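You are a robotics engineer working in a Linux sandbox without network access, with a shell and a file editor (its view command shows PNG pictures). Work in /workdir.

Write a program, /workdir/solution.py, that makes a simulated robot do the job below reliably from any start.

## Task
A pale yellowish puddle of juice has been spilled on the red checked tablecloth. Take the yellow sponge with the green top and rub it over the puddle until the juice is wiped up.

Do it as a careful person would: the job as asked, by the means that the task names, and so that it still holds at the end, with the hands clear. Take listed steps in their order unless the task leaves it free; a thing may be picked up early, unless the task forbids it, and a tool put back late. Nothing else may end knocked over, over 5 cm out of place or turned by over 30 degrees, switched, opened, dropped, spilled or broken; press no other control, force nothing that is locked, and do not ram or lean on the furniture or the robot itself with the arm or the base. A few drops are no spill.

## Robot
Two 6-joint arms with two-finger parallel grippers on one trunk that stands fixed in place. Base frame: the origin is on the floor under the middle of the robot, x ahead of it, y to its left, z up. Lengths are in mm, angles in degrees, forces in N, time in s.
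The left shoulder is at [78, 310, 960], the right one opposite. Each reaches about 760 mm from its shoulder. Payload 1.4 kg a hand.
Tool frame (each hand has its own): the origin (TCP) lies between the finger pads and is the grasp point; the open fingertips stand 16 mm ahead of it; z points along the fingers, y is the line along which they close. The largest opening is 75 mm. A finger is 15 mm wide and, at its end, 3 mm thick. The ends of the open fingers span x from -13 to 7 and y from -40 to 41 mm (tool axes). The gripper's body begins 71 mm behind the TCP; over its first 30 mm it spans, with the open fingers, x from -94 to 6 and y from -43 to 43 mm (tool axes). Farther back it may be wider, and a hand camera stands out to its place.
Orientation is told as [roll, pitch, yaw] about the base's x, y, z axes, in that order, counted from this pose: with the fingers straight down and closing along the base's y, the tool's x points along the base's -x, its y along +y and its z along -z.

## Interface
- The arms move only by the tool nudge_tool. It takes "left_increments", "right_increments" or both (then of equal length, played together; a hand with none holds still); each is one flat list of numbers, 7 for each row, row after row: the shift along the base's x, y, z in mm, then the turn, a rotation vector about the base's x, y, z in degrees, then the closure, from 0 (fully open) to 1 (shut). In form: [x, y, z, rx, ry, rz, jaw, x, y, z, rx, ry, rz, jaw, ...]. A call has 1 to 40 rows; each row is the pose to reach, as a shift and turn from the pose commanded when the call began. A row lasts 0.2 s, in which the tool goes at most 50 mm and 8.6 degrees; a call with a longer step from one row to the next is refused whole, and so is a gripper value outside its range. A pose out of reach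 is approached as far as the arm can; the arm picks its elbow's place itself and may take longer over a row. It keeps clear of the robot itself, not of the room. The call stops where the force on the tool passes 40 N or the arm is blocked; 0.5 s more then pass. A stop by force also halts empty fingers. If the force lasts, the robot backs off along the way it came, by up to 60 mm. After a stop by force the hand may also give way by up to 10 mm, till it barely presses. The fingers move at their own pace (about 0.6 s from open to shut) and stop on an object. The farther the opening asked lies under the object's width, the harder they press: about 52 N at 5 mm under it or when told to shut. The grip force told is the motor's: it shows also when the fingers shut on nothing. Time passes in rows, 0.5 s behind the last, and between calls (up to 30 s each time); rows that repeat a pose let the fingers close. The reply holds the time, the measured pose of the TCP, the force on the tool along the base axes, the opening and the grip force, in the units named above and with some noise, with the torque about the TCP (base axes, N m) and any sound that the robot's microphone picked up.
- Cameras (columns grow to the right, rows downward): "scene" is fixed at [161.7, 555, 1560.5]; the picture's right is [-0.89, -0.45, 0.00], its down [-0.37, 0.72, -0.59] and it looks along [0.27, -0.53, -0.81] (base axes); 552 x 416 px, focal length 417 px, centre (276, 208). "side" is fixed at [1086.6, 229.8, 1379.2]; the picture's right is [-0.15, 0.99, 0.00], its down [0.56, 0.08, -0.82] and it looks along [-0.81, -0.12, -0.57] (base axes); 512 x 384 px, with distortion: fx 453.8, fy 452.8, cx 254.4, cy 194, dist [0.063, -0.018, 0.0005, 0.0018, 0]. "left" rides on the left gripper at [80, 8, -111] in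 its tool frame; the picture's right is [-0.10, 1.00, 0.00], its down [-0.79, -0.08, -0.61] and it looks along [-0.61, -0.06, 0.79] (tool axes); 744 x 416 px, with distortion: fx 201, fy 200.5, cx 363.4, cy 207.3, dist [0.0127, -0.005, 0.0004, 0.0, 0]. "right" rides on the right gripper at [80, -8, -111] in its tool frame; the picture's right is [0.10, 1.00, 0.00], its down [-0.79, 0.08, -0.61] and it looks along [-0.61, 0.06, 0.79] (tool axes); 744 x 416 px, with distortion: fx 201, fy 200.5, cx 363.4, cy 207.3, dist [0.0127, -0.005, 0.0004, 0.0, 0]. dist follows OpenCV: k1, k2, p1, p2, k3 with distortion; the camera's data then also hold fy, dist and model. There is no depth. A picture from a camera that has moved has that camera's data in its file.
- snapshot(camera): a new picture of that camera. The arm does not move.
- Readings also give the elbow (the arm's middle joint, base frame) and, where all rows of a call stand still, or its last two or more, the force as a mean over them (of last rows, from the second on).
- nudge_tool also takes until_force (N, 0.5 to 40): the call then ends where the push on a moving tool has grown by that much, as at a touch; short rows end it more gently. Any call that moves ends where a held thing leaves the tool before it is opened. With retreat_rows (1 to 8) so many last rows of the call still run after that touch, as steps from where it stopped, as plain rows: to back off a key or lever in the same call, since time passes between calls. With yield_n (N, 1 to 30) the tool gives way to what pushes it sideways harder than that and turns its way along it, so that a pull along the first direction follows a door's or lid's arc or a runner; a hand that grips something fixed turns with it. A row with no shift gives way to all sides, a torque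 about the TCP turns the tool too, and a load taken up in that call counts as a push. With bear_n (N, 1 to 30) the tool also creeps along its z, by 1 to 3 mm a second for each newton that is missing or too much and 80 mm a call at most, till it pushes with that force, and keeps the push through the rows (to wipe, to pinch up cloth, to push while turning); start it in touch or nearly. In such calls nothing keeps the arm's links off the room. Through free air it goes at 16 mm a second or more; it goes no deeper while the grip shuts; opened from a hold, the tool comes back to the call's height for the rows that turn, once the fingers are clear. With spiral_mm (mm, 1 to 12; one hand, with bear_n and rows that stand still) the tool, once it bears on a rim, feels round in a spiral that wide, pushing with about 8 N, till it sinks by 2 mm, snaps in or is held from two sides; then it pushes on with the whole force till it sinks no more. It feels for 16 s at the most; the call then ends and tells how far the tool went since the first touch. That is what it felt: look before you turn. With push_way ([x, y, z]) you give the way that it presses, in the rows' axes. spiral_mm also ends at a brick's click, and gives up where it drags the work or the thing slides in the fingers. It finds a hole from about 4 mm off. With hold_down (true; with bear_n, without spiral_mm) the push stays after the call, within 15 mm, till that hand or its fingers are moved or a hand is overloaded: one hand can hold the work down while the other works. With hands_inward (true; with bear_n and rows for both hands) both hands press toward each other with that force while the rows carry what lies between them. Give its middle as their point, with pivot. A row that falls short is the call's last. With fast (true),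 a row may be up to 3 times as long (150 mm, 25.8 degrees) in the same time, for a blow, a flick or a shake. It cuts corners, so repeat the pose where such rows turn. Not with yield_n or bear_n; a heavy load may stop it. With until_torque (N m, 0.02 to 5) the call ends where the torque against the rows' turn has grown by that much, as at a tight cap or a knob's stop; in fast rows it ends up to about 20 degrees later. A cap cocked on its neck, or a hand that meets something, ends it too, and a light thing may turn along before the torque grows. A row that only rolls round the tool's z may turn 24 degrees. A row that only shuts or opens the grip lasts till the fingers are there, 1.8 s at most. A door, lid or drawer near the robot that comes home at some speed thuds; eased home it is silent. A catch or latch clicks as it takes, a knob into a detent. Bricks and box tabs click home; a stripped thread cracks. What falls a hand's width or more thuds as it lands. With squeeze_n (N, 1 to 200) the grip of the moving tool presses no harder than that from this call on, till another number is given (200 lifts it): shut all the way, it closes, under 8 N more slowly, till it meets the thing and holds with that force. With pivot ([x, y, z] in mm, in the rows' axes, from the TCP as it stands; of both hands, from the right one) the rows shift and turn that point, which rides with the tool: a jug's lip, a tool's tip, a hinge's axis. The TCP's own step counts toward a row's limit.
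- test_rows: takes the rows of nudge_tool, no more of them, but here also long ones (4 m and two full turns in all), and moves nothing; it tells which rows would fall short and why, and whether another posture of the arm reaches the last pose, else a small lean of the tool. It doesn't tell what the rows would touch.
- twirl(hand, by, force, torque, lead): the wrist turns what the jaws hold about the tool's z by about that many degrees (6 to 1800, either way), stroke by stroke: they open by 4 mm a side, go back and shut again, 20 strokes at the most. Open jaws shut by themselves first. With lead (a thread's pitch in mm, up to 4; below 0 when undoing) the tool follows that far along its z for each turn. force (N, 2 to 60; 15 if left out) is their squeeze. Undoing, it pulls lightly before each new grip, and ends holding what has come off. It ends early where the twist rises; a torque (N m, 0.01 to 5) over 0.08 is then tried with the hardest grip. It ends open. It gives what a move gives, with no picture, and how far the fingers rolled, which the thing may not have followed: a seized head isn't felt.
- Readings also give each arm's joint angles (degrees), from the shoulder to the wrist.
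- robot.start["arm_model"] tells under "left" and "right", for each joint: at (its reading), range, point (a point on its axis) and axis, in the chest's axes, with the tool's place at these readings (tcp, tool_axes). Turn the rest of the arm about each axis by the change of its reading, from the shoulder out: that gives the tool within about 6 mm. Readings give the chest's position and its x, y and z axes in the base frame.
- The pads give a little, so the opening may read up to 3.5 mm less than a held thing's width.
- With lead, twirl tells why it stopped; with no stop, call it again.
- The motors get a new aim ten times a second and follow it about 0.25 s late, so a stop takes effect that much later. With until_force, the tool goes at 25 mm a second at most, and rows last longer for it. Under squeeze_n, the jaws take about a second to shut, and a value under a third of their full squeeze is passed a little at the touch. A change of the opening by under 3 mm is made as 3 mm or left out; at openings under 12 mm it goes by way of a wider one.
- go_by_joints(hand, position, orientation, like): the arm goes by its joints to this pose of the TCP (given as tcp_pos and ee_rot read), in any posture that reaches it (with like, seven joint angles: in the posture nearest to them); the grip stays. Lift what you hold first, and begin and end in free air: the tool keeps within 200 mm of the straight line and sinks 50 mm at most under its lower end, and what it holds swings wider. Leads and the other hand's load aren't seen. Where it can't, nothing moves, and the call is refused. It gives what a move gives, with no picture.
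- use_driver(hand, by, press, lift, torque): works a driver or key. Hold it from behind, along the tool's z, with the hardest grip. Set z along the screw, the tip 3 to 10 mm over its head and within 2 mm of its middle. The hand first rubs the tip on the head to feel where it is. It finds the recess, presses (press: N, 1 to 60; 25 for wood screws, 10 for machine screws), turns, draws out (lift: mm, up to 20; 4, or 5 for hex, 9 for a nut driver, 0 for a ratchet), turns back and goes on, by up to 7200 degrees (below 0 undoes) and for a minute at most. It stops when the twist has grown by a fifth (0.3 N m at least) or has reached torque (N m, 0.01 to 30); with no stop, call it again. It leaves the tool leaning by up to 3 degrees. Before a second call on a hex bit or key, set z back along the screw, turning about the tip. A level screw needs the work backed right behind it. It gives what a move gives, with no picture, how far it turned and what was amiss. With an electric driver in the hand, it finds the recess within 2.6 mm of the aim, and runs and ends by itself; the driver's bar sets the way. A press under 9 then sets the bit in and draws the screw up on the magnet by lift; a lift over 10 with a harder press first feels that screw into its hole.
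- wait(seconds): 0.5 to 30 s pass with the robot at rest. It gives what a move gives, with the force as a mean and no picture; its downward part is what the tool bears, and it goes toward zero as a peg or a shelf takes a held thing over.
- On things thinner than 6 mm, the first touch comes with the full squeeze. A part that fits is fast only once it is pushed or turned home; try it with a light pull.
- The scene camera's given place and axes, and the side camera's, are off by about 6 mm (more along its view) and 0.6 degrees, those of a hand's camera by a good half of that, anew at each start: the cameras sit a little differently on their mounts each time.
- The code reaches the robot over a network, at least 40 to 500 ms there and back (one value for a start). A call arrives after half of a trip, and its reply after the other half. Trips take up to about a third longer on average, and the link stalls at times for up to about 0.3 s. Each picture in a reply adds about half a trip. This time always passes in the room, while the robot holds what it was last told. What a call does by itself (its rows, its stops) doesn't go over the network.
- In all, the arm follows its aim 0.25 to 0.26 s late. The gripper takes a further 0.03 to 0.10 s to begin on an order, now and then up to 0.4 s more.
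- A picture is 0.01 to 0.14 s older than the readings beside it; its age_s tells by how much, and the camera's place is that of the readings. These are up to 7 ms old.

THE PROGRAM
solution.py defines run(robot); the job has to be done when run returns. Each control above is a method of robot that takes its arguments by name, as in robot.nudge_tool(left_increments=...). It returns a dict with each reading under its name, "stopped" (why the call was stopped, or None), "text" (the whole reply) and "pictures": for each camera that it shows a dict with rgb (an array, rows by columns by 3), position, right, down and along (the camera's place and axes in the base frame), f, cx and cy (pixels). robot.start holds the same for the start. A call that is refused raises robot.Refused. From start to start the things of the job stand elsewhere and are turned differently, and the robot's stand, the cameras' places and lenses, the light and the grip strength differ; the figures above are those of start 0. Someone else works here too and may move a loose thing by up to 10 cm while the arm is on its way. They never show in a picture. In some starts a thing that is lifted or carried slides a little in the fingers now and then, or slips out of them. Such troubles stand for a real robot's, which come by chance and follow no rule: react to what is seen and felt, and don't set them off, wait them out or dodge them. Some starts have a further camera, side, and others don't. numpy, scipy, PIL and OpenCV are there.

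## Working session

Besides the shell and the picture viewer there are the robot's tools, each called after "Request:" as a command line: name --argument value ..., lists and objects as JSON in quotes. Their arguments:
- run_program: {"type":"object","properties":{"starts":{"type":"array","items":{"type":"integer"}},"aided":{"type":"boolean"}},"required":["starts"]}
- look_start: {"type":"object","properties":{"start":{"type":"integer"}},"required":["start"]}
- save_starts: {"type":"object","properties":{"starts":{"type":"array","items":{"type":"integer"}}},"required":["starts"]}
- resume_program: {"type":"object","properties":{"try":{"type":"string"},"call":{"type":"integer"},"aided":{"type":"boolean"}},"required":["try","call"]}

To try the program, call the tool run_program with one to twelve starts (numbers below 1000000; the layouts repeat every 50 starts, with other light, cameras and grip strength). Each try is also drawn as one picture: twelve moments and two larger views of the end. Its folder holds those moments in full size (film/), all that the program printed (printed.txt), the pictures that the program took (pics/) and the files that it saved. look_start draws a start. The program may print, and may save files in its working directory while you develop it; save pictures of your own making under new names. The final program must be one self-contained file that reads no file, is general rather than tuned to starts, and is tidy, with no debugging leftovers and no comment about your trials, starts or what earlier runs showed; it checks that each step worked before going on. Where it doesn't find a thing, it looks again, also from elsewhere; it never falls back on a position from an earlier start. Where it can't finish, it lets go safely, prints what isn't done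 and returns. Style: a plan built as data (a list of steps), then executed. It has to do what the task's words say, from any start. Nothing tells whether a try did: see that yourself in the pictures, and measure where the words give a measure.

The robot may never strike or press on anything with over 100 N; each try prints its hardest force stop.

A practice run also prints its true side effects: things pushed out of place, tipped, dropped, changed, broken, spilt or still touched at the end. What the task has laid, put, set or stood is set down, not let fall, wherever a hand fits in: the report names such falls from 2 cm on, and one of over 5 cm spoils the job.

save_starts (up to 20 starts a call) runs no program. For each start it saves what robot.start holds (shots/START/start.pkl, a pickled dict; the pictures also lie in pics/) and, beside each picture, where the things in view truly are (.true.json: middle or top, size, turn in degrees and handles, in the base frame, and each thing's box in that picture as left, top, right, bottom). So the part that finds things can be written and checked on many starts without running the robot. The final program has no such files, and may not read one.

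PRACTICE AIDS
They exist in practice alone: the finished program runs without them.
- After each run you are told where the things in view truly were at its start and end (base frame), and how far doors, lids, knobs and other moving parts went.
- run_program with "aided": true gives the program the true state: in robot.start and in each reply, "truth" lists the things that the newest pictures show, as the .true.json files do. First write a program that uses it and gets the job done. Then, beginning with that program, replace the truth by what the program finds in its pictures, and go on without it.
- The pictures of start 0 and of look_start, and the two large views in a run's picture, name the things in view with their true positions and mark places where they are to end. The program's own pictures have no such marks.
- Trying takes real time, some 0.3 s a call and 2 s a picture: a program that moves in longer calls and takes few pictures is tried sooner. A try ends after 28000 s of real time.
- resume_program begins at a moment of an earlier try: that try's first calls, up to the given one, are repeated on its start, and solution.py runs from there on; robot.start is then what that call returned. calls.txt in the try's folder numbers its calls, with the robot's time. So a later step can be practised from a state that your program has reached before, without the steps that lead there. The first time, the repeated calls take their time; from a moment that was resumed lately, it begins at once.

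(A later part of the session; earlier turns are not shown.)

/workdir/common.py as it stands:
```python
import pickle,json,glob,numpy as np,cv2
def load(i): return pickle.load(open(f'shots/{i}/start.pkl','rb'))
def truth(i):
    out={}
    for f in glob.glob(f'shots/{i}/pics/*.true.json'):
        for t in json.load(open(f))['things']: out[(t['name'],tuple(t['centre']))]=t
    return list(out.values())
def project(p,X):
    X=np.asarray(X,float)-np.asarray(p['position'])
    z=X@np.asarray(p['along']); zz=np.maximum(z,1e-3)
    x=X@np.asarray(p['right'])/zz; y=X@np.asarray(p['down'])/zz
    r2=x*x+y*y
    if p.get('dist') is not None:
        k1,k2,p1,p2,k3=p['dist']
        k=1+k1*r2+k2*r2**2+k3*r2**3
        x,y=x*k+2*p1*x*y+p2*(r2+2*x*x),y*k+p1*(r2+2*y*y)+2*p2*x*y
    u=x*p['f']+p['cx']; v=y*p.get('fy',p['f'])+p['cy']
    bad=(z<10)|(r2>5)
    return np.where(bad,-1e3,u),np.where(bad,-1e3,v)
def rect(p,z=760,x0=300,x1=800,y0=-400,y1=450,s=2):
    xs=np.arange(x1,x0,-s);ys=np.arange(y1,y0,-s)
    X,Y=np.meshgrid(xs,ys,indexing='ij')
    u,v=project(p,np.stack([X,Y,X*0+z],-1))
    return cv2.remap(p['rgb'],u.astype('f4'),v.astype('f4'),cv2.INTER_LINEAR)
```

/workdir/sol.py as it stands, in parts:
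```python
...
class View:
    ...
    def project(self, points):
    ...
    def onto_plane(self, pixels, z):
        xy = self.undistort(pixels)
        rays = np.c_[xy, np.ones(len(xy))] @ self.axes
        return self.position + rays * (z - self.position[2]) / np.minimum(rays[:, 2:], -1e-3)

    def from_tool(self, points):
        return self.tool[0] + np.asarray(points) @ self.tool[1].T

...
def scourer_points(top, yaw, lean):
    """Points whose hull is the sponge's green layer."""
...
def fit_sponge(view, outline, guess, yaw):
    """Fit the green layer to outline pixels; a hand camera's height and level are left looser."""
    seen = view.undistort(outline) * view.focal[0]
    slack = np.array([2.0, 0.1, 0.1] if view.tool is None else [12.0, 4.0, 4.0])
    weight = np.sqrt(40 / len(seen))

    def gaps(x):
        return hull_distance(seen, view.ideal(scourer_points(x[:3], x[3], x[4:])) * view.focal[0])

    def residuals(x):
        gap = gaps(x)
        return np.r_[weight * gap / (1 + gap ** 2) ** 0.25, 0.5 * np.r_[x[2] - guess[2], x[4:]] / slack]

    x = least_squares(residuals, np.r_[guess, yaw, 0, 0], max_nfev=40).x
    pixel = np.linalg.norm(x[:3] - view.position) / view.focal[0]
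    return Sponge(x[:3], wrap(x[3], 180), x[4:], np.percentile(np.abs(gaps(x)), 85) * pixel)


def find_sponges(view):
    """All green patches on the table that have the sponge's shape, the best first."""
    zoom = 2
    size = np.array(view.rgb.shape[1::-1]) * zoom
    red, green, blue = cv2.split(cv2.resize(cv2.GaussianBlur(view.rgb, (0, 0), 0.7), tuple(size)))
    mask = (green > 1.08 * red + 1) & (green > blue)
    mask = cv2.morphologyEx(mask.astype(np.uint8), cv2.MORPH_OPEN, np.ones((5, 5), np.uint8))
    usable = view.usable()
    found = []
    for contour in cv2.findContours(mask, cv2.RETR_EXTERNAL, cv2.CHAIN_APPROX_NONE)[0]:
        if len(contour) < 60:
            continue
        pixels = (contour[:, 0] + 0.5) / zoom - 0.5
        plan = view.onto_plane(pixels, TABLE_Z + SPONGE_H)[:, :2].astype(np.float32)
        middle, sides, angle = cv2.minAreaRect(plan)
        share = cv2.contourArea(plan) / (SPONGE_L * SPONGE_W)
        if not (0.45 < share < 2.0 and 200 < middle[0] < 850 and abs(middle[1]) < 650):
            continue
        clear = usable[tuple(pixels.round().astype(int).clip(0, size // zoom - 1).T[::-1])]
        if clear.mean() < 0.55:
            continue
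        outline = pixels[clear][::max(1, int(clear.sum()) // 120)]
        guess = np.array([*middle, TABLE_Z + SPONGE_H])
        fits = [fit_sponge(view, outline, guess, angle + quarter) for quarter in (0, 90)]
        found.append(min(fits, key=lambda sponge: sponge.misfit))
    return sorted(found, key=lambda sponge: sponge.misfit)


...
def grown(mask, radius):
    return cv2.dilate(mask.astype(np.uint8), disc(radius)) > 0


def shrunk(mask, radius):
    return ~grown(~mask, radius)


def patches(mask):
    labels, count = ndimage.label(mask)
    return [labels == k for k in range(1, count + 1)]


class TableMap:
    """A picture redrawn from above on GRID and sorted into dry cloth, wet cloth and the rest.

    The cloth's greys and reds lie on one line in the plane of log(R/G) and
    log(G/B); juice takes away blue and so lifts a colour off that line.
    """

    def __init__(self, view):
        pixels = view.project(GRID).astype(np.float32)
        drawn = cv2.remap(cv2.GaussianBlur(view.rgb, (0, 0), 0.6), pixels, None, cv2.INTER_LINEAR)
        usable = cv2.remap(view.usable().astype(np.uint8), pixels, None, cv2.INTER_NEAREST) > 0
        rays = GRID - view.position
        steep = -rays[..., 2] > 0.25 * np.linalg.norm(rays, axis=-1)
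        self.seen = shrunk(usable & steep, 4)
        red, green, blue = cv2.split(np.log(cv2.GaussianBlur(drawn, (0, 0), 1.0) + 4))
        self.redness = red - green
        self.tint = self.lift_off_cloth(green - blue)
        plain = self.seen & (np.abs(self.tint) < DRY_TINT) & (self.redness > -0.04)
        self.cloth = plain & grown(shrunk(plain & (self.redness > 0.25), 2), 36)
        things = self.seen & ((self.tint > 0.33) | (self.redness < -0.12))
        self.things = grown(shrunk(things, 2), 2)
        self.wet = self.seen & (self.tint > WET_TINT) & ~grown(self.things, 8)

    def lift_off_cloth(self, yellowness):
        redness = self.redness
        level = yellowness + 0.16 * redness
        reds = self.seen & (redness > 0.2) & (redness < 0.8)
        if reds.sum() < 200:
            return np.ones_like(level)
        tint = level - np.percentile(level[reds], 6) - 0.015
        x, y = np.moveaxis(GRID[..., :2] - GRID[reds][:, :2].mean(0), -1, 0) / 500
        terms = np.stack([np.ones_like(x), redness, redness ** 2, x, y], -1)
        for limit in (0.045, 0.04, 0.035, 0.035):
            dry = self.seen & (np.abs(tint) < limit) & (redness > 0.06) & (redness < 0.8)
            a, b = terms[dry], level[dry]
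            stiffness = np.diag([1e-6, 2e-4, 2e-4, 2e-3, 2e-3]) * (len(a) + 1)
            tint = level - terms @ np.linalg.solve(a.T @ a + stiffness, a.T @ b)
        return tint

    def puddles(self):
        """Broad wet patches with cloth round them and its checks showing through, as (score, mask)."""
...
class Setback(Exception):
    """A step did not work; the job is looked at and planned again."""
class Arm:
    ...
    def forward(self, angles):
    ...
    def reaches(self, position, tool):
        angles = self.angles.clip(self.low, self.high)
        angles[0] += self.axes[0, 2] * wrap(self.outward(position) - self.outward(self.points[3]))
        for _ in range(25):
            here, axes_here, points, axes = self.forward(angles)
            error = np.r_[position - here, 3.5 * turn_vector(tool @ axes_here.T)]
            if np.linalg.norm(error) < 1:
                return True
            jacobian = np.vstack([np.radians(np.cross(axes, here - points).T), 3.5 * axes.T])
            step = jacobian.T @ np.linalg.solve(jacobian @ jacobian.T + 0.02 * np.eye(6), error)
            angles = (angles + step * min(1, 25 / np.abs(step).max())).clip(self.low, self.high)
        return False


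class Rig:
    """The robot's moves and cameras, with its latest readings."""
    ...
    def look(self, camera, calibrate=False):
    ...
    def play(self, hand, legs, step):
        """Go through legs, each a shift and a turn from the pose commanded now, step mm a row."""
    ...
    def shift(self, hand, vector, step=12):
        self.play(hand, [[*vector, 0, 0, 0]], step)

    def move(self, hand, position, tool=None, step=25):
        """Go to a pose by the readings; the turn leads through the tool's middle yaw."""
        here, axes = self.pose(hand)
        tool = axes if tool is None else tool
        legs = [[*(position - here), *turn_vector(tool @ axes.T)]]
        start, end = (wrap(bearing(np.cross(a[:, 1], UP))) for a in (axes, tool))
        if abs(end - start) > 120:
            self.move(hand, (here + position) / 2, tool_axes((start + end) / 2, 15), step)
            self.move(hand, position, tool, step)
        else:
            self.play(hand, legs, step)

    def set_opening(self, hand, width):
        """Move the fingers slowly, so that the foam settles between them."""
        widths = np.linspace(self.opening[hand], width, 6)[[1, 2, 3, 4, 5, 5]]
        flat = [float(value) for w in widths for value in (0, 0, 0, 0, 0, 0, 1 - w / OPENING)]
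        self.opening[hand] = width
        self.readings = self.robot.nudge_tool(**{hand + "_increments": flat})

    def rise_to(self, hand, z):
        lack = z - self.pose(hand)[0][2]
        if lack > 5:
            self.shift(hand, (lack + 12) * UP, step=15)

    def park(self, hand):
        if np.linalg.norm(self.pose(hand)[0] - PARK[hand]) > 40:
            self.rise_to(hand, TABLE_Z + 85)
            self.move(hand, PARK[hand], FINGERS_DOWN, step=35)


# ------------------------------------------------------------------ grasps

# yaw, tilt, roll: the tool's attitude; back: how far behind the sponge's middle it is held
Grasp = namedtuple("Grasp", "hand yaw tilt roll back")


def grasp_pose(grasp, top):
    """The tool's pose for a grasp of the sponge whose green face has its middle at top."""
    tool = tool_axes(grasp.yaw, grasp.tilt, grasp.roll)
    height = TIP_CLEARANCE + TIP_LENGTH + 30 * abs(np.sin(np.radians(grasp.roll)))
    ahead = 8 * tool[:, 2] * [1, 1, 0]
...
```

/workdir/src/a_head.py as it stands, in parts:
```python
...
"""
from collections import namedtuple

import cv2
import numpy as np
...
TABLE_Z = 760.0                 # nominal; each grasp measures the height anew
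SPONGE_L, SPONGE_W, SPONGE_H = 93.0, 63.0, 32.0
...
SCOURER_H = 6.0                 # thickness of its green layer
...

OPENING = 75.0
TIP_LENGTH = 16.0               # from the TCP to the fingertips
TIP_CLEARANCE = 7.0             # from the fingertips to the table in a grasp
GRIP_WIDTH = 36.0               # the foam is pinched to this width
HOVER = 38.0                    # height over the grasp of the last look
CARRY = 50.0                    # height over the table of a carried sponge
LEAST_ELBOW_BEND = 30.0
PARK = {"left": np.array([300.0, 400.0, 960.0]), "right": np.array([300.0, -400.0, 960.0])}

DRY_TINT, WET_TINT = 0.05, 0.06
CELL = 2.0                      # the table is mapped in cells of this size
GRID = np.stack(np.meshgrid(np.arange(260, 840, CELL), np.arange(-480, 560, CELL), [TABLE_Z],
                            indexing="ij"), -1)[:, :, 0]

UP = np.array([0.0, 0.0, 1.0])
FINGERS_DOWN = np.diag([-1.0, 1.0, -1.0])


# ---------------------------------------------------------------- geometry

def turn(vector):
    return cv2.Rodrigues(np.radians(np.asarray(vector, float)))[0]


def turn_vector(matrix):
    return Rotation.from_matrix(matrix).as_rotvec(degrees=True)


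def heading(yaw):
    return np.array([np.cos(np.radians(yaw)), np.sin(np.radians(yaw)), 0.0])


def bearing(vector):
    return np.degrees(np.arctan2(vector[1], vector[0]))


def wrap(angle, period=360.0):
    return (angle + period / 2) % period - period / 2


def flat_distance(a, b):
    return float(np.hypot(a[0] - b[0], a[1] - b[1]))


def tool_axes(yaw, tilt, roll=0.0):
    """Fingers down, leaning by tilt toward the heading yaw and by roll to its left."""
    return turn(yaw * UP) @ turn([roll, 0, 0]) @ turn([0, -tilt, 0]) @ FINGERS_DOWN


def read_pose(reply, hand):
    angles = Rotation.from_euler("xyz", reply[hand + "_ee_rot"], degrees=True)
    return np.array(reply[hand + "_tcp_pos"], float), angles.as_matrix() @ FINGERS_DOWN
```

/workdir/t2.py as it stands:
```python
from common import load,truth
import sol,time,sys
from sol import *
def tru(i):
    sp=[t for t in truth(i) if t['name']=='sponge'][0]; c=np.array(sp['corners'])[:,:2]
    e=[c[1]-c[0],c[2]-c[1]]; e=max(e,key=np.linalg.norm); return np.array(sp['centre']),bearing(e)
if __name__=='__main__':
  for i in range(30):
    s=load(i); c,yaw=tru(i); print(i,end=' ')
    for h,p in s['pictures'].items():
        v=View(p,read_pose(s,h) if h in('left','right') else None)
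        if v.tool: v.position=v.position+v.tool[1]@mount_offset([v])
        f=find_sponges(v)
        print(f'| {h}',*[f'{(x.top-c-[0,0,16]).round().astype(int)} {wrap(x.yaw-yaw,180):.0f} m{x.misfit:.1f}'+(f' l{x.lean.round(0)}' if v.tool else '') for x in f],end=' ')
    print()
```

```bash
cd /workdir && python3 - <<'E'
from t2 import *
T=truth(0); print([t for t in T if t['name']=='sponge'][0]); print(T[0])
for i in range(30):
    s=load(i); T=truth(i); sp=[t for t in T if t['name']=='sponge'][0]
    sz=[v for k,v in sp.items() if 'size' in k or 'box' in k][:1]
    tall=[(t['name'],t['centre'][:2],t.get('top')) for t in T if t['centre'][2]>795 and t['centre'][0]<790 and 'table' not in t['name']]
    print(i,s['left_tcp_pos'],s['right_tcp_pos'],sz,len(s['pictures']),tall)
E
```

```text
{'name': 'sponge', 'centre': [524.0, 10.0, 776.0], 'corners': [[574.0, 29.0, 763.0], [526.0, 64.0, 763.0], [474.0, -9.0, 777.0], [522.0, -44.0, 763.0]], 'top_z': 792.0, 'box': [105, 218, 175, 263]}
{'name': 'sponge', 'centre': [524.0, 10.0, 776.0], 'corners': [[574.0, 29.0, 763.0], [526.0, 64.0, 763.0], [474.0, -9.0, 777.0], [522.0, -44.0, 763.0]], 'top_z': 792.0, 'box': [105, 218, 175, 263]}
0 [351.8, 484.7, 948.1] [361.6, -229.0, 948.4] [[105, 218, 175, 263]] 4 [('white lid', [705.0, -435.0], None), ('empty jar', [705.0, -435.0], None)]
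1 [373.4, 206.6, 948.5] [324.8, -72.2, 948.6] [[333, 108, 409, 188]] 4 []
2 [358.7, 166.1, 949.0] [265.7, -71.5, 1012.7] [[352, 136, 408, 205]] 4 []
3 [255.5, 471.3, 977.4] [300.5, -145.3, 993.0] [[193, 218, 248, 261]] 4 [('white lid', [655.0, -385.0], None)]
4 [337.6, 206.1, 948.5] [298.5, -146.8, 1022.4] [[319, 220, 352, 265]] 4 []
5 [318.7, 104.8, 983.7] [356.7, -167.2, 948.8] [[333, 235, 362, 271]] 4 []
6 [316.9, 108.2, 976.4] [306.7, -124.1, 996.5] [[313, 182, 362, 231]] 4 []
7 [319.0, 101.5, 948.5] [278.1, -184.6, 1026.0] [[320, 246, 356, 280]] 4 []
8 [308.9, 123.7, 949.0] [334.2, -208.5, 985.2] [[318, 208, 357, 254]] 4 [('white lid', [655.0, -435.0], None)]
9 [306.3, 547.6, 950.9] [363.8, -151.3, 948.8] [[212, 228, 264, 264]] 4 [('white lid', [705.0, -435.0], None)]
10 [311.0, 242.0, 1021.5] [258.7, -78.5, 1015.3] [[362, 190, 410, 231]] 4 []
11 [311.1, 118.6, 999.9] [302.6, -137.2, 996.6] [[339, 201, 387, 246]] 4 [('white lid', [655.0, -335.0], None)]
12 [300.7, 251.7, 1000.8] [271.4, -35.2, 948.6] [[372, 203, 403, 241]] 4 []
13 [347.5, 187.8, 948.8] [307.7, -127.6, 972.5] [[320, 179, 370, 237]] 4 []
14 [308.1, 127.0, 999.6] [311.0, -117.9, 948.6] [[309, 220, 357, 261]] 4 []
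15 [269.1, 453.4, 1016.9] [359.6, -160.9, 948.7] [[173, 188, 230, 229]] 4 [('white lid', [655.0, -385.0], None), ('empty jar', [655.0, -385.0], None)]
16 [314.9, 110.9, 950.2] [347.9, -185.1, 948.4] [[316, 202, 340, 252]] 4 [('white lid', [705.0, -435.0], None)]
17 [306.1, 549.3, 950.6] [316.6, -102.9, 949.0] [[175, 227, 237, 264]] 4 []
18 [233.1, 493.4, 983.6] [268.0, -55.7, 992.9] [] 4 []
19 [334.9, 513.4, 950.2] [288.7, -167.6, 1008.4] [[111, 202, 187, 244]] 4 [('white lid', [655.0, -385.0], None)]
20 [314.4, 236.6, 994.9] [258.1, -91.4, 1016.4] [[346, 210, 391, 247]] 4 []
21 [243.1, 597.8, 951.2] [272.6, -5.3, 948.1] [[239, 204, 285, 241]] 4 []
22 [252.8, 474.1, 979.6] [314.9, -109.3, 949.6] [[197, 190, 241, 236]] 4 []
23 [289.1, 167.5, 992.0] [266.5, -71.6, 1004.6] [[361, 240, 398, 279]] 4 []
24 [235.5, 491.4, 992.3] [315.7, -104.9, 949.0] [] 4 []
25 [287.0, 565.0, 948.7] [267.7, -44.9, 949.2] [] 4 []
26 [283.5, 175.2, 1025.5] [311.9, -117.6, 949.1] [[331, 164, 382, 203]] 4 [('white lid', [705.0, -335.0], None)]
27 [280.6, 430.9, 983.3] [295.7, -154.8, 1008.1] [[188, 271, 236, 307]] 4 []
28 [284.0, 566.3, 949.8] [270.7, -40.9, 948.5] [[188, 234, 243, 272]] 4 []
29 [335.8, 210.7, 985.3] [307.6, -122.1, 978.8] [[332, 203, 381, 249]] 4 []
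```

```bash
cd /workdir && cp -r src src_old && python3 - <<'E'
import re
p='src/a_head.py'; s=open(p).read()
a=s.index('OPENING = 75.0'); b=s.index('UP = np.array')
s=s[:a]+'''OPENING = 75.0
TIP_LENGTH = 16.0               # from the TCP to the fingertips
TIP_CLEARANCE = 8.0             # from the fingertips to the table in a grasp
GRIP_WIDTH = 36.0               # the foam is pinched to this width
HOLD_FORCE = 3.0                # least grip force that shows foam between the fingers, N
HOVER = 38.0                    # height over the grasp of the last look
CARRY = 30.0                    # height over the table of a carried sponge
BACKLASH = 15.0                 # by so much the soft arm falls short when it starts upward
LEAST_ELBOW_BEND = 30.0
PARK = {"left": np.array([270.0, 520.0, 960.0]), "right": np.array([300.0, -400.0, 960.0])}
LOOKOUTS = [("left", 330.0), ("left", 150.0), ("right", 0.0), ("right", -200.0)]  # hand and y

WIPE_MARGIN = 14.0              # the strokes cover so much more than the juice that was seen
LANE_SPACING = 28.0
PRESS = 5.0                     # the strokes are commanded so far under a light touch
MOST_ATTEMPTS = 10
MOST_WIPES = 4

DRY_TINT, WET_TINT = 0.05, 0.06
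CELL = 2.0                      # the table is mapped in cells of this size
GRID = np.stack(np.meshgrid(np.arange(260, 840, CELL), np.arange(-480, 560, CELL), [TABLE_Z],
                            indexing="ij"), -1)[:, :, 0]

'''+s[b:]
s=s.replace("from collections import namedtuple\n","from collections import namedtuple\nfrom functools import lru_cache\n")
open(p,'w').write(s)

p='src/b_view.py'; s=open(p).read()
s=s.replace('''    x = least_squares(residuals, np.r_[guess, yaw, 0, 0], max_nfev=40).x
''','''    fits = [least_squares(residuals, np.r_[guess, yaw + quarter, 0, 0], max_nfev=40) for quarter in (0, 90)]
    x = min(fits, key=lambda fit: fit.cost).x
''')
a=s.index('def find_sponges')
s=s[:a]+'''def sponge_colours(rgb):
    """Masks of the scourer's green and of the foam's yellow."""
    red, green, blue = cv2.split(rgb)
    is_green = (green > 1.08 * red + 1) & (green > blue)
    return is_green, ~is_green & (green > 1.5 * blue + 2) & (red < 1.7 * green)


def find_sponges(view):
    """The green patches on the table that have the sponge's shape and yellow beside them."""
    zoom = 2
    size = np.array(view.rgb.shape[1::-1]) * zoom
    green, yellow = sponge_colours(cv2.resize(cv2.GaussianBlur(view.rgb, (0, 0), 0.7), tuple(size)))
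    green = cv2.morphologyEx(green.astype(np.uint8), cv2.MORPH_OPEN, np.ones((5, 5), np.uint8))
    by_yellow = ndimage.uniform_filter(yellow.astype(np.float32), 11) > 0.15
    usable = view.usable()
    found = []
    for contour in cv2.findContours(green, cv2.RETR_EXTERNAL, cv2.CHAIN_APPROX_NONE)[0]:
        if len(contour) < 60 or by_yellow[contour[:, 0, 1], contour[:, 0, 0]].mean() < 0.08:
            continue
        pixels = (contour[:, 0] + 0.5) / zoom - 0.5
        plan = view.onto_plane(pixels, TABLE_Z + SPONGE_H)[:, :2].astype(np.float32)
        middle, _, angle = cv2.minAreaRect(plan)
        share = cv2.contourArea(plan) / (SPONGE_L * SPONGE_W)
        if not (0.45 < share < 2.0 and 200 < middle[0] < 850 and abs(middle[1]) < 650):
            continue
        clear = usable[tuple(pixels.round().astype(int).clip(0, size // zoom - 1).T[::-1])]
        if clear.mean() < 0.55:
            continue
        outline = pixels[clear][::max(1, int(clear.sum()) // 120)]
        sponge = fit_sponge(view, outline, np.array([*middle, TABLE_Z + SPONGE_H]), angle)
        if sponge.misfit < 4 and np.linalg.norm(sponge.lean) < 14:
            found.append(sponge)
    return found
'''
open(p,'w').write(s)
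E
cat src/[a-d]_*.py > sol.py; python3 t2.py
```

```text
0 | scene [ -3 -14  -3] -0 m1.5 | right [ -5 -11  -5] -2 m0.6 l[-2.  4.] | left [ 12  -3 -10] -2 m1.0 l[1. 1.] | side [-6 -3 -9] -1 m2.2 
1 | scene [17 10  3] 0 m0.6 | right [ 0  2 -8] -1 m0.7 l[-2.  3.] | left [ 0 -5 -2] 1 m0.5 l[-2. -2.] | side [-1  2  6] -1 m0.7 
2 | scene [-4  3 -3] 0 m0.6 | right [-11  31   8] 3 m0.6 l[4. 1.] | left [-3 -3  1] 1 m0.6 l[-0.  1.] | side [ 2  9 -6] 1 m1.5 
3 | scene [-13   0  -2] -0 m1.4 | right [13  7 -5] 0 m0.8 l[-0. -2.] | left [32 12  1] 7 m0.8 l[ 1. -1.] | side [-5 -2  1] -0 m0.7 
4 | scene [-4  4  0] 1 m0.4 | right | left [  8   8 -11] 0 m0.6 l[5. 2.] | side [-1  4 -5] 1 m1.6 
5 | scene [-1  5  3] -1 m0.5 | right | left [19 -9 -5] 3 m0.5 l[-2. -1.] | side [13  8 -7] -1 m2.7 
6 | scene [ 0 -4  1] -1 m1.3 | right [-12 -17  -9] -0 m0.6 l[-6.  2.] | left [ 11 -27  15] 1 m0.5 l[-3. -3.] | side [3 1 0] 0 m0.5 
7 | scene [-3 -5  7] -0 m0.8 | right | left | side [7 0 2] 1 m1.1 
8 | scene [13 -7 -2] 0 m0.8 | right [ -1  18 -12] 1 m0.7 l[0. 1.] | left [ 12 -19  -9] -0 m0.8 l[-2. -2.] | side [ 1  0 -1] 1 m0.6 
9 | scene [ 1 -7  0] 0 m0.5 | right [-25  33  -3] 6 m1.0 l[1. 4.] | left [-14  20  -7] 3 m0.7 l[6. 1.] | side [-7  2 -5] 0 m1.6 
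10 | scene [ 7 15 -6] 0 m1.0 | right [ -1   3 -36] 1 m1.2 l[-2.  2.] | left [  0  -3 -12] -1 m0.8 l[1. 2.] | side [-4 -3 -2] -0 m0.7 
11 | scene [ 4 -4 -2] -0 m0.9 | right | left [ 15  12 -11] 4 m0.9 l[ 0. -1.] | side [ 4 -1 -2] 1 m0.6 
12 | scene [ 6 -2 -5] -0 m0.6 | right [ 2 42 -1] 0 m0.7 l[ 1. -0.] | left [  2   3 -25] -2 m0.7 l[3. 3.] | side [ 12 -10  -4] -0 m0.6 
13 | scene [-7 -6 -4] 1 m1.1 | right [29 15  3] -4 m0.9 l[-1. -4.] | left [ 6 -7 -2] 2 m0.6 l[-1. -0.] | side [-1 -2  0] 1 m0.4 
14 | scene [-8 -2 -6] 0 m0.6 | right | left [ 10 -44   4] -5 m0.8 l[-4. -1.] | side [ 4  6 -4] -1 m0.7 
15 | scene [ 6 -7  1] -0 m0.4 | right [  0   2 -10] 0 m0.5 l[-1.  1.] | left [  1  -6 -31] -0 m0.9 l[3. 0.] | side [ -3 -10  -4] 0 m0.9 
16 | scene [  6 -11   1] 1 m0.6 | right [  5  -1 -15] -1 m0.6 l[-0.  2.] | left [ 12 -12  10] 1 m0.6 l[-3. -3.] | side [ 5 -8 -1] 1 m0.9 
17 | scene [-5  4 -1] 0 m0.9 | right [ 3 29 -7] 2 m0.8 l[ 2. -0.] | left [  2 -15 -21] -3 m1.0 l[1. 0.] | side [-7  5 -4] -0 m1.5 
18 | scene [-8 14  3] -1 m0.6 | right [ 9 29 -7] -0 m0.8 l[1. 1.] | left | side [-1 -1 -3] 0 m1.6 
19 | scene [15  3  7] 2 m0.9 | right [ 8 27  8] 2 m0.9 l[ 2. -2.] | left [ 31  -7 -28] 2 m1.0 l[1. 3.] | side [-11   1  -4] 0 m1.9 
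20 | scene [-5 -1 -7] -1 m1.5 | right | left [ -4   4 -34] 1 m0.8 l[6. 4.] | side [ 0 11 -6] 0 m1.2 
21 | scene [ 3 -9  1] -1 m0.7 | right [-13   1 -16] 0 m0.9 l[-2.  4.] | left [-38   8  -7] -6 m0.8 l[6. 2.] | side [ 1 -3 -4] -0 m1.6 
22 | scene [ 0 -1  0] 2 m0.7 | right [-2 24 22] 0 m0.7 l[ 3. -2.] | left [-26 -12 -14] -1 m1.0 l[1. 4.] | side [-1  2  1] 0 m1.1 
23 | scene [ 1 -1  3] 1 m0.6 | right | left [33  1 -5] 2 m0.8 l[-0. -3.] | side [-2  2 -1] -0 m0.7 
24 | scene [-25  -1  -3] -0 m1.1 | right | left | side [ 0 -7 -4] -1 m1.0 
25 | scene [ 4 -1 -5] 0 m0.9 | right | left | side [-3 -3 -3] 0 m1.0 
26 | scene [ -4 -11   8] 1 m1.4 | right [10 28 17] 0 m0.5 l[ 4. -2.] | left [ -5  25 -22] 2 m0.6 l[2. 6.] | side [ 0  2 -1] 0 m0.8 
27 | scene [  0 -10   3] 1 m0.6 | right | left | side [ 0  4 -4] 0 m1.3 
28 | scene [-9 -4  0] -1 m0.6 | right | left [10 -2 -2] 3 m0.7 l[1. 2.] | side [ 2 -3  3] 0 m0.8 
29 | scene [ 2 -4  3] -1 m0.6 | right [-21 -27  -9] -1 m0.7 l[-5.  7.] | left [  8 -24  -1] -1 m0.7 l[-4. -2.] | side [-7 -2 -2] -0 m1.0 
```

```bash
cd /workdir && python3 - <<'E'
p='src/c_map.py'; s=open(p).read()
old=s[s.index("        things = self.seen & ((self.tint"):s.index("    def lift_off_cloth")]
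new='''        coloured = self.seen & ((self.tint > 0.33) | (self.redness < -0.12) | (self.redness > 1.25))
        coloured = grown(shrunk(coloured, 2), 2)
        self.sponge = np.zeros_like(coloured)
        for patch in patches(grown(coloured, 4)):
            if np.sum(patch & (self.redness < -0.12)) * CELL ** 2 > 0.5 * SPONGE_L * SPONGE_W:
                self.sponge |= patch
        self.things = coloured & ~self.sponge
        self.wet = self.seen & (self.tint > WET_TINT) & ~grown(coloured, 8) & ~grown(self.sponge, 10)

'''
s=s.replace(old,new)
s=s.replace('''class TableMap:''','''def clearance(blocked):
    """For each cell, its distance from the nearest blocked one."""
    return ndimage.distance_transform_edt(np.pad(~blocked, 1))[1:-1, 1:-1] * CELL


def at_points(cells, points):
    index = (points[..., :2] - GRID[0, 0, :2]) / CELL
    return ndimage.map_coordinates(cells, np.moveaxis(index, -1, 0), order=0, mode="nearest")


class TableMap:''')
s=s.rstrip('\n')+'''

    def specks(self):
        """Wet cells, without those that stand alone and may be the picture's grain."""
        return grown(shrunk(self.wet, 3), 3)
'''
open(p,'w').write(s)

p='src/d_rig.py'; s=open(p).read()
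s=s[:s.index('# ------------------------------------------------------------------ grasps')]
s=s.replace('''        for _ in range(25):
            here, axes_here, points, axes = self.forward(angles)
            error = np.r_[position - here, 3.5 * turn_vector(tool @ axes_here.T)]
            if np.linalg.norm(error) < 1:
                return True
''','''        least = np.inf
        for count in range(25):
            here, axes_here, points, axes = self.forward(angles)
            error = np.r_[position - here, 3.5 * turn_vector(tool @ axes_here.T)]
            if np.linalg.norm(error) < 1:
                return True
            if count > 5 and np.linalg.norm(error) > 0.97 * least:
                break
            least = np.linalg.norm(error)
''')
old=s[s.index("    def move(self"):]
new='''    def move(self, hand, position, tool=None, step=25):
        """Go to a pose by the readings; a wide turn leads through the outward heading."""
        here, axes = self.pose(hand)
        tool = axes if tool is None else tool
        swing = tool_yaw(tool) - tool_yaw(axes)
        if abs(swing) > 120:
            self.move(hand, (here + position) / 2, turn(swing / 2 * UP) @ axes, step)
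            self.move(hand, position, tool, step)
            return
        self.play(hand, [[*(position - here), *turn_vector(tool @ axes.T)]], step)
        if flat_distance(self.pose(hand)[0], position) > 35:
            raise Setback(f"the {hand} hand did not get where it was sent")

    def set_opening(self, hand, width):
        """Move the fingers slowly, so that the foam settles between them."""
        widths = np.linspace(self.opening[hand], width, 6)[[1, 2, 3, 4, 5, 5, 5]]
        flat = [float(value) for w in widths for value in (0, 0, 0, 0, 0, 0, 1 - w / OPENING)]
        self.opening[hand] = width
        self.readings = self.robot.nudge_tool(**{hand + "_increments": flat})

    def grips(self, hand):
        return self.opening[hand] < OPENING and self.readings[hand + "_grip_force"] > HOLD_FORCE

    def rise_to(self, hand, z):
        """Draw the hand back along its fingers till it is this high."""
        for _ in range(3):
            position, tool = self.pose(hand)
            lack = z - position[2]
            if lack < 8:
                return
            way = UP if self.grips(hand) else tool[:, 2] / min(tool[2, 2], -0.7)
            self.shift(hand, lack * way + BACKLASH * UP)
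        raise Setback(f"the {hand} hand does not rise")

    def lower_to(self, hand, position):
        """Come down in two stages, the first of which takes up the arm's backlash."""
        self.move(hand, position + 11 * UP, step=8)
        self.move(hand, position, step=6)

    def touch_down(self, hand):
        """Push down till the hand stops following, as it does when the sponge bears on the table."""
        resisted = 0.0
        for _ in range(6):
            before = self.pose(hand)[0][2]
            self.shift(hand, -8 * UP, step=4)
            resisted = max(resisted + 8 - (before - self.pose(hand)[0][2]), 0)
            if resisted > 5:
                return
        raise Setback("the sponge did not meet the table")

    def park(self, hand):
        if np.linalg.norm(self.pose(hand)[0] - PARK[hand]) > 40:
            self.rise_to(hand, TABLE_Z + 75)
            self.move(hand, PARK[hand], FINGERS_DOWN, step=35)


'''
s=s.replace(old,new)
open(p,'w').write(s.rstrip('\n')+'\n')

p='src/a_head.py'; s=open(p).read()
s=s.replace('''def read_pose''','''def tool_yaw(tool):
    return bearing(np.cross(tool[:, 1], UP))


def read_pose''')
open(p,'w').write(s)
E
cat > src/e_grasp.py <<'E'


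# ------------------------------------------------------ grasps and strokes

# The middle of the sponge's green face and the heading of its long side.
Place = namedtuple("Place", "x y z yaw")
# tilt, roll: the tool's attitude to the level sponge; back: how far behind its middle it is held
Grasp = namedtuple("Grasp", "tilt roll back")


def place_at(point, yaw, z=TABLE_Z + SPONGE_H):
    return Place(float(point[0]), float(point[1]), float(z), float(yaw))


def same_place(a, b, distance, angle):
    return flat_distance(a, b) < distance and abs(wrap(a.yaw - b.yaw, 180)) < angle


def grasp_cost(grasp):
    return (grasp.roll / 5) ** 2 + (grasp.back / 9) ** 2 + ((grasp.tilt - 15) / 18) ** 2


GRASPS = sorted((Grasp(tilt, roll, back) for tilt in (0, 10, 20, 25, 30, 35, 40)
                 for roll in (0, 4, -4, 8, -8, 12, -12) for back in (0, 8, 16)), key=grasp_cost)


def grasp_pose(grasp, place):
    """The tool's pose when it holds the sponge at this place."""
    tool = tool_axes(place.yaw, grasp.tilt, grasp.roll)
    height = TIP_CLEARANCE + TIP_LENGTH + 30 * abs(np.sin(np.radians(grasp.roll)))
    behind = grasp.back * heading(place.yaw) + 8 * tool[:, 2] * [1, 1, 0]
    return np.array(place[:3]) + (height - SPONGE_H) * UP - behind, tool


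@lru_cache(maxsize=None)
def reached_pose(arm, grasp, place):
    """The grasp's pose at a place from whichever end of the sponge the arm reaches, or None."""
    outward = arm.outward(np.array(place[:3]))
    aside = wrap(place.yaw - outward, 180)
    for angle in (aside, wrap(aside + 180)):
        position, tool = grasp_pose(grasp, place._replace(yaw=outward + angle))
        if abs(angle) < 112 and arm.reaches(position + HOVER * UP, tool) and arm.reaches(position, tool):
            return position, tool
    return None


def best_grasp(arm, places):
    """The most level and central grasp with which the arm reaches all the places, or None."""
    return next((grasp for grasp in GRASPS
                 if all(reached_pose(arm, grasp, place) for place in places)), None)


def route_cost(arm, places):
    grasp = best_grasp(arm, places)
    return np.inf if grasp is None else grasp_cost(grasp)


def sits_well(view, grasp):
    """Whether a hand's picture shows the sponge's yellow end and green top where the grasp has them."""
    position, tool = grasp_pose(grasp, Place(0, 0, 0, 0))
    end, side = -SPONGE_L / 2, SPONGE_W / 2 - 8
    top = [[end, -side, 0], [end, side, 0], [end / 2, side / 2, 0], [end / 2, -side / 2, 0]]
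    face = [[end, -side, -SCOURER_H], [end, side, -SCOURER_H], [end, side, -SPONGE_H], [end, -side, -SPONGE_H]]
    shares = []
    for corners, colour in zip((top, face), sponge_colours(cv2.GaussianBlur(view.rgb, (0, 0), 1.0))):
        inside = np.zeros(colour.shape, np.uint8)
        outline = view.project(view.from_tool((corners - position) @ tool))
        cv2.fillPoly(inside, [outline.round().astype(np.int32)], 1)
        shares.append(colour[inside > 0].mean())
    sits_well.shares = shares
    return min(shares) > 0.2


def plan_lanes(arm, juice, things):
    """Rows of places for the sponge, across the arm's direction and from far to near.

    Together they cover the juice with a margin, and they bend back round other things.
    """
    cells = GRID[grown(juice, WIPE_MARGIN)]
    yaw = arm.outward(cells.mean(0))
    ahead, left = heading(yaw), heading(yaw + 90)
    depth, across = cells @ ahead, cells @ left
    room = clearance(things)
    rim = scourer_points(np.zeros(3), yaw, (0, 0))
    rim = np.vstack([rim, (rim + np.roll(rim, 1, 0)) / 2])
    longest = Grasp(tilt=40, roll=0, back=0)

    def drawn_back(point):
        for retreat in np.arange(0, 70, 5):
            place = place_at(point - retreat * ahead, yaw)
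            if at_points(room, place[:3] + rim).min() > 8 and reached_pose(arm, longest, place):
                return [place]
        return []

    far = max(depth.max() - SPONGE_L / 2 + 4, depth.mean() + 8)
    near = min(depth.min() + SPONGE_L / 2 - 4, depth.mean() - 8)
    lanes = []
    for level in np.linspace(far, near, int(np.ceil((far - near) / LANE_SPACING)) + 1):
        band = across[np.abs(depth - level) < SPONGE_L / 2]
        if band.size:
            stops = np.linspace(band.max() + 10, band.min() - 10, 7)
            lanes.append([place for stop in stops for place in drawn_back(level * ahead + stop * left)])
    return [lane for lane in lanes if lane]
E
cat > src/f_job.py <<'E'


# --------------------------------------------------------------------- job

# action: the name of a method of Job
Step = namedtuple("Step", "action arguments", defaults=[()])


class Job:
    """What is known of the table, and the steps that the plan is made of."""

    def __init__(self, robot):
        self.rig = Rig(robot)
        self.wiper = "right"
        self.puddle = None          # cells where the juice lay at first
        self.juice = None           # cells that are still to be wiped
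        self.things = None          # cells that the sponge has to keep off
        self.bare = None            # cells where it can be laid
        self.sponge = None          # where it lay when it was last seen
        self.places = {}            # "home", where it was first taken from, and "handover"
        self.grasp = None
        self.wipes = 0

    # Looking

    def survey(self):
        """Bring the hands out of the way, then find the juice and the sponge."""
        for hand in PARK:
            self.rig.park(hand)
        if self.puddle is None:
            self.find_puddle()
        self.find_sponge()

    def looks(self):
        """Sets of pictures: from the fixed cameras, then from hands sent over the table."""
        rig = self.rig
        yield [rig.look(camera) for camera in rig.fixed_cameras]
        for hand, y in LOOKOUTS:
            post = np.array([370.0, y, TABLE_Z + 170])
            rig.move(hand, post, tool_axes(0, 20))
            view = rig.look(hand, calibrate=True)
            rig.park(hand)
            yield [view]

    def look_down_on(self, cells):
        """Map these cells with the empty wiping hand from close by."""
        rig, hand, middle = self.rig, self.wiper, GRID[cells].mean(0)
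        yaw = rig.arms[hand].outward(middle)
        for tilt, short in ((20, 25), (25, 25), (30, 35), (35, 50), (35, 80)):
            position, tool = middle - short * heading(yaw) + 105 * UP, tool_axes(yaw, tilt)
            if rig.arms[hand].reaches(position, tool):
                break
        rig.rise_to(hand, TABLE_Z + 75)
        rig.move(hand, position, tool)
        table = TableMap(rig.look(hand, calibrate=True))
        rig.park(hand)
        return table

    def find_puddle(self):
        for views in self.looks():
            tables = [TableMap(view) for view in views]
            found = [puddle for table in tables for puddle in table.puddles()]
            if not found:
                continue
            largest = max(found, key=lambda puddle: puddle[0])[1]
            close = self.look_down_on(largest)
            parts = [cells for _, cells in found + close.puddles() if (cells & largest).any()]
            if len(parts) < 2:
                continue
            tables.append(close)
            core = np.any(parts, axis=0)
            runs = [patch for table in tables for patch in patches(table.specks() & grown(core, 40))
                    if (patch & core).any()]
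            self.puddle = self.juice = np.any([core, *runs], axis=0)
            self.things = close.things & ~self.puddle
            self.bare = np.any([table.cloth | table.sponge for table in tables], axis=0)
            self.bare = grown(shrunk(grown(self.bare, 10), 20), 10) & ~self.puddle & ~self.things
            return
        raise Setback("no puddle was found")

    def find_sponge(self):
        """Find the sponge, and keep an earlier close measurement that agrees."""
        for views in self.looks():
            found = [sponge for view in views for sponge in find_sponges(view)]
            if found:
                best = min(found, key=lambda sponge: sponge.misfit)
                alike = [sponge.top for sponge in found if flat_distance(sponge.top, best.top) < 45]
                place = place_at(np.mean(alike, axis=0), best.yaw)
                if self.sponge is None or not same_place(place, self.sponge, 35, 10):
                    self.sponge = place
                return
        raise Setback("the sponge was not found")

    def measure_sponge(self, hand, calibrate):
        """The sponge's place as this hand has to read to get there."""
        view = self.rig.look(hand, calibrate)
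        found = [sponge for sponge in find_sponges(view) if flat_distance(sponge.top, self.sponge) < 170]
        if not found:
            raise Setback(f"the {hand} hand does not see the sponge")
        sponge, tcp = min(found, key=lambda sponge: sponge.misfit), view.tool[0]
        top = tcp + turn([*sponge.lean, 0]).T @ (sponge.top - tcp)
        nominal = TABLE_Z + SPONGE_H
        return place_at(top, sponge.yaw, nominal + np.clip(0.8 * (top[2] - nominal), -10, 12))

    def check_hold(self, hand):
        if not (self.rig.grips(hand) and sits_well(self.rig.look(hand), self.grasp)):
            raise Setback(f"the sponge does not sit in the {hand} hand")

    # Planning

    def lanes(self):
        lanes = plan_lanes(self.rig.arms[self.wiper], self.juice, self.things)
        if not lanes:
            raise Setback("the sponge cannot be brought to the juice")
        return lanes

    def carrier(self, places):
        """The hand that serves these places best, and at what cost."""
        costs = {hand: route_cost(arm, places) for hand, arm in self.rig.arms.items()}
        hand = min(costs, key=costs.get)
        return hand, costs[hand]

    def handover_place(self, home, strokes):
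        """A place on bare cloth near the puddle that suits both the wiping hand and a carrier."""
        room = clearance(~self.bare)
        room[GRID[..., 0] > GRID[self.puddle][:, 0].mean()] = 0
        options = []
        for y in GRID[self.puddle][:, 1].max() + np.arange(60, 200, 20):
            column = int(np.abs(GRID[0, :, 1] - y).argmin())
            roomy = np.flatnonzero(room[:, column] > 66)
            for row in roomy[::10]:
                for yaw in (-20, 0, 20, 40):
                    place = place_at(GRID[row, column], yaw)
                    cost = route_cost(self.rig.arms[self.wiper], [*strokes, place])
                    if cost < np.inf:
                        cost += self.carrier([home, self.sponge, place])[1]
                        options.append((cost + (max(100 - room[row, column], 0) / 25) ** 2, place))
        if min(options, default=[np.inf])[0] == np.inf:
            raise Setback("no hand can bring the sponge to the puddle")
        return min(options)[1]

    def transfer(self, source, name, target):
        hand, _ = self.carrier([source, target])
        idle, = set(PARK) - {hand}
        return [Step("park", (idle,)), Step("pick_up", (hand, [target])), Step("lay_down", (hand, name))]

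    def plan(self):
        """The steps that lead from the present state to the end of the job."""
        steps, lying = [], self.sponge
        home = self.places.get("home", lying)
        if self.juice.any():
            arm, rest = self.rig.arms[self.wiper], "home"
            strokes = [lane[end] for lane in self.lanes() for end in (0, len(lane) // 2, -1)]
            if route_cost(arm, [*strokes, lying, home]) > route_cost(arm, strokes) + 1.5:
                rest = "handover"
                self.places[rest] = self.handover_place(home, strokes)
            target = self.places.get(rest, home)
            if route_cost(arm, [*strokes, lying, target]) > route_cost(arm, [*strokes, target]) + 1.5:
                steps += self.transfer(lying, rest, target)
            steps += [Step("park", ("left",)), Step("pick_up", (self.wiper, [*strokes, target])),
                      Step("wipe"), Step("lay_down", (self.wiper, rest)), Step("check_cloth")]
            lying = target
        if not same_place(lying, home, 35, 20):
            steps += self.transfer(lying, "home", home)
        return steps + [Step("check_sponge")]

    # Steps

    def park(self, hand):
        self.rig.park(hand)

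    def pick_up(self, hand, goals):
        """Home in on the sponge look by look, with a grasp that also reaches the goals, and lift it."""
        rig, arm = self.rig, self.rig.arms[hand]
        stages = [(45, 60), (55, 0), (HOVER, 0)]  # height over the grasp, way back along the fingers
        stage = 0
        for _ in range(10):
            self.grasp = best_grasp(arm, [self.sponge, *goals])
            if self.grasp is None:
                raise Setback(f"the sponge lies out of the {hand} hand's reach")
            position, tool = reached_pose(arm, self.grasp, self.sponge)
            here, axes = rig.pose(hand)
            if stage == len(stages):
                if flat_distance(here, position) < 12 and np.linalg.norm(turn_vector(tool @ axes.T)) < 4:
                    break
                stage -= 1
            if abs(tool_yaw(tool) - tool_yaw(axes)) > 20:
                stage = 0
            height, behind = stages[stage]
            rig.move(hand, position + height * UP - behind * tool[:, 2], tool, step=12 if stage else 25)
            expected, self.sponge = self.sponge, self.measure_sponge(hand, calibrate=stage == 0)
            stage = stage + 1 if same_place(self.sponge, expected, 20 if stage else 50, 15) else 0
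        else:
            raise Setback(f"the {hand} hand did not settle over the sponge")
        rig.lower_to(hand, position)
        rig.set_opening(hand, GRIP_WIDTH)
        self.check_hold(hand)
        self.places.setdefault("home", self.sponge)
        rig.rise_to(hand, rig.pose(hand)[0][2] + CARRY)
        self.check_hold(hand)

    def bring_down(self, hand, position, tool):
        self.rig.move(hand, position + CARRY * UP, tool, step=15)
        self.check_hold(hand)
        self.rig.lower_to(hand, position + 3 * UP)
        self.rig.touch_down(hand)

    def wipe(self):
        """Rub to and fro along the lanes, toward the robot, out again and back."""
        rig, hand, lanes = self.rig, self.wiper, self.lanes()
        if self.wipes == MOST_WIPES:
            raise Setback("the juice does not come off")
        position, tool = grasp_pose(self.grasp, lanes[0][0])
        self.bring_down(hand, position, tool)
        rig.shift(hand, -(PRESS + 4 * self.wipes) * UP, step=4)
        sent = rig.pose(hand)[0]
        for count, lane in enumerate(lanes + lanes[::-1] + lanes):
            points = [grasp_pose(self.grasp, place)[0] for place in lane[::-1 if count % 2 else 1]]
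            rig.play(hand, [[*(point - sent)[:2], 0, 0, 0, 0] for point in points], step=12)
            sent = points[-1]
            if not rig.grips(hand):
                raise Setback("the sponge has left the fingers")
        self.wipes += 1
        rig.rise_to(hand, rig.pose(hand)[0][2] + CARRY)

    def lay_down(self, hand, name):
        place = self.places[name]
        pose = reached_pose(self.rig.arms[hand], self.grasp, place)
        if pose is None:
            raise Setback(f"the {hand} hand cannot lay the sponge at its {name} place")
        self.bring_down(hand, *pose)
        self.rig.set_opening(hand, OPENING)
        self.rig.rise_to(hand, TABLE_Z + 85)
        self.sponge = place

    def check_cloth(self):
        """Look for juice where the puddle was and round it."""
        tables = [self.look_down_on(self.puddle)]
        tables += [TableMap(self.rig.look(camera)) for camera in self.rig.fixed_cameras]
        left_over = np.any([table.specks() for table in tables], axis=0) & grown(self.puddle, 60)
        self.juice = left_over
        if left_over.any():
            raise Setback("some juice is left")

    def check_sponge(self):
        self.survey()
        if not same_place(self.sponge, self.places["home"], 45, 25):
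            raise Setback("the sponge is not back in its place")

    def let_go(self):
        """Set the sponge down where it is, if it is held, and draw the hands clear."""
        rig = self.rig
        for hand in PARK:
            moves = [lambda: rig.set_opening(hand, OPENING), lambda: rig.rise_to(hand, TABLE_Z + 85)]
            if rig.grips(hand):
                height = grasp_pose(self.grasp, Place(0, 0, TABLE_Z + SPONGE_H, 0))[0][2]
                position = rig.pose(hand)[0]
                moves = [lambda: rig.lower_to(hand, np.r_[position[:2], min(position[2], height + 3)]),
                         lambda: rig.touch_down(hand), *moves]
            for move in moves:
                try:
                    move()
                except (Setback, rig.robot.Refused) as trouble:
                    print(f"While letting go: {trouble}")

    def undone(self):
        if self.juice is None or self.juice.any():
            return "the juice is not all wiped up"
        return "the juice is wiped up, but the sponge is not back in its place"


def run(robot):
    job = Job(robot)
    for _ in range(MOST_ATTEMPTS):
        try:
            job.survey()
            for step in job.plan():
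                getattr(job, step.action)(*step.arguments)
            print("Done: the juice is wiped up and the sponge is back in its place.")
            return
        except (Setback, robot.Refused) as trouble:
            print(f"Setback: {trouble}")
            job.let_go()
    print(f"Not done: {job.undone()}.")
E
cat > dbg.py <<'E'


# ---- development only
import time as _t, pickle as _pk
def _fmt(a):
    if isinstance(a,np.ndarray): return str(a.round(1).tolist()) if a.size<7 else '..'
    if isinstance(a,Place): return f'P({a.x:.0f},{a.y:.0f},{a.z:.1f},{a.yaw:.0f})'
    if isinstance(a,list): return '['+','.join(_fmt(x) for x in a[-1:])+']'
    if isinstance(a,float): return f'{a:.1f}'
    return str(a)
def _trace(cls,name,state=False):
    f=getattr(cls,name)
    def g(self,*a,**k):
        t=_t.process_time()
        try: r=f(self,*a,**k); return r
        except Exception: r='EXC'; raise
        finally:
            rig=getattr(self,'rig',self); s=''
            if state and a and a[0] in PARK:
                R=rig.readings; h=a[0]; s=f"@{R[h+'_tcp_pos']} {R[h+'_ee_rot']} F{R[h+'_wrist_force']} g{R[h+'_grip_width']}/{R[h+'_grip_force']}"
            if name=='check_hold': s+=f' {np.round(getattr(sits_well,"shares",0),2)} {self.grasp}'
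            if name=='plan' and r!='EXC': r=' '.join(x.action+'('+','.join(_fmt(y) for y in x.arguments)+')' for x in r)
            if name=='find_sponge': r=self.sponge
            if name in('find_puddle','check_cloth') and self.juice is not None:
                r=(int(self.juice.sum()*4),GRID[self.juice].mean(0).round().tolist() if self.juice.any() else None)
                _pk.dump({k:np.packbits(getattr(self,k)) for k in('puddle','juice','things','bare')},open(f'{name}{self.wipes}.pkl','wb'))
            print(f"[{rig.readings.get('clock')}]",name,*[_fmt(x) for x in a],'->',_fmt(r) if r is not None else '',s,f'({_t.process_time()-t:.1f}s)' if _t.process_time()-t>1.5 else '',file=_log,flush=True)
    setattr(cls,name,g)
_log=open('trace.txt','w')
for _n in 'find_puddle find_sponge measure_sponge check_hold plan pick_up wipe lay_down check_cloth let_go handover_place'.split(): _trace(Job,_n,_n=='check_hold')
for _n in 'move shift set_opening touch_down rise_to'.split(): _trace(Rig,_n,True)
_play=Rig.play
def _p(self,hand,legs,step):
    try: _play(self,hand,legs,step)
    finally:
        R=self.readings
        if len(legs)>1: print('   stroke',R[hand+'_tcp_pos'],R[hand+'_ee_rot'],R[hand+'_wrist_force'],R[hand+'_grip_width'],R[hand+'_grip_force'],file=_log,flush=True)
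        if R['stopped'] or 'short' in R['text'] or 'sound' in R['text'] or 'heard' in R['text']: print('   TEXT',[l for l in R['text'].split('\n') if not l.startswith(('left_','right_','chest','clock'))],file=_log,flush=True)
Rig.play=_p
E
cat > build.sh <<'E'
#!/bin/bash
cd /workdir; cat src/[a-f]_*.py > sol.py
if [ "$1" = final ]; then cp sol.py solution.py; else cat sol.py dbg.py $1 > solution.py; fi
python3 -m pyflakes sol.py 2>/dev/null; python3 -c "import sol"
E
chmod +x build.sh; ./build.sh; sed -n 1,12p src/c_map.py; tail -5 src/b_view.py
```

```text
def disc(radius):
    size = 2 * int(round(radius / CELL)) + 1
    return cv2.getStructuringElement(cv2.MORPH_ELLIPSE, (size, size))


def grown(mask, radius):
    return cv2.dilate(mask.astype(np.uint8), disc(radius)) > 0


def shrunk(mask, radius):
    return ~grown(~mask, radius)
        outline = pixels[clear][::max(1, int(clear.sum()) // 120)]
        sponge = fit_sponge(view, outline, np.array([*middle, TABLE_Z + SPONGE_H]), angle)
        if sponge.misfit < 4 and np.linalg.norm(sponge.lean) < 14:
            found.append(sponge)
    return found
```

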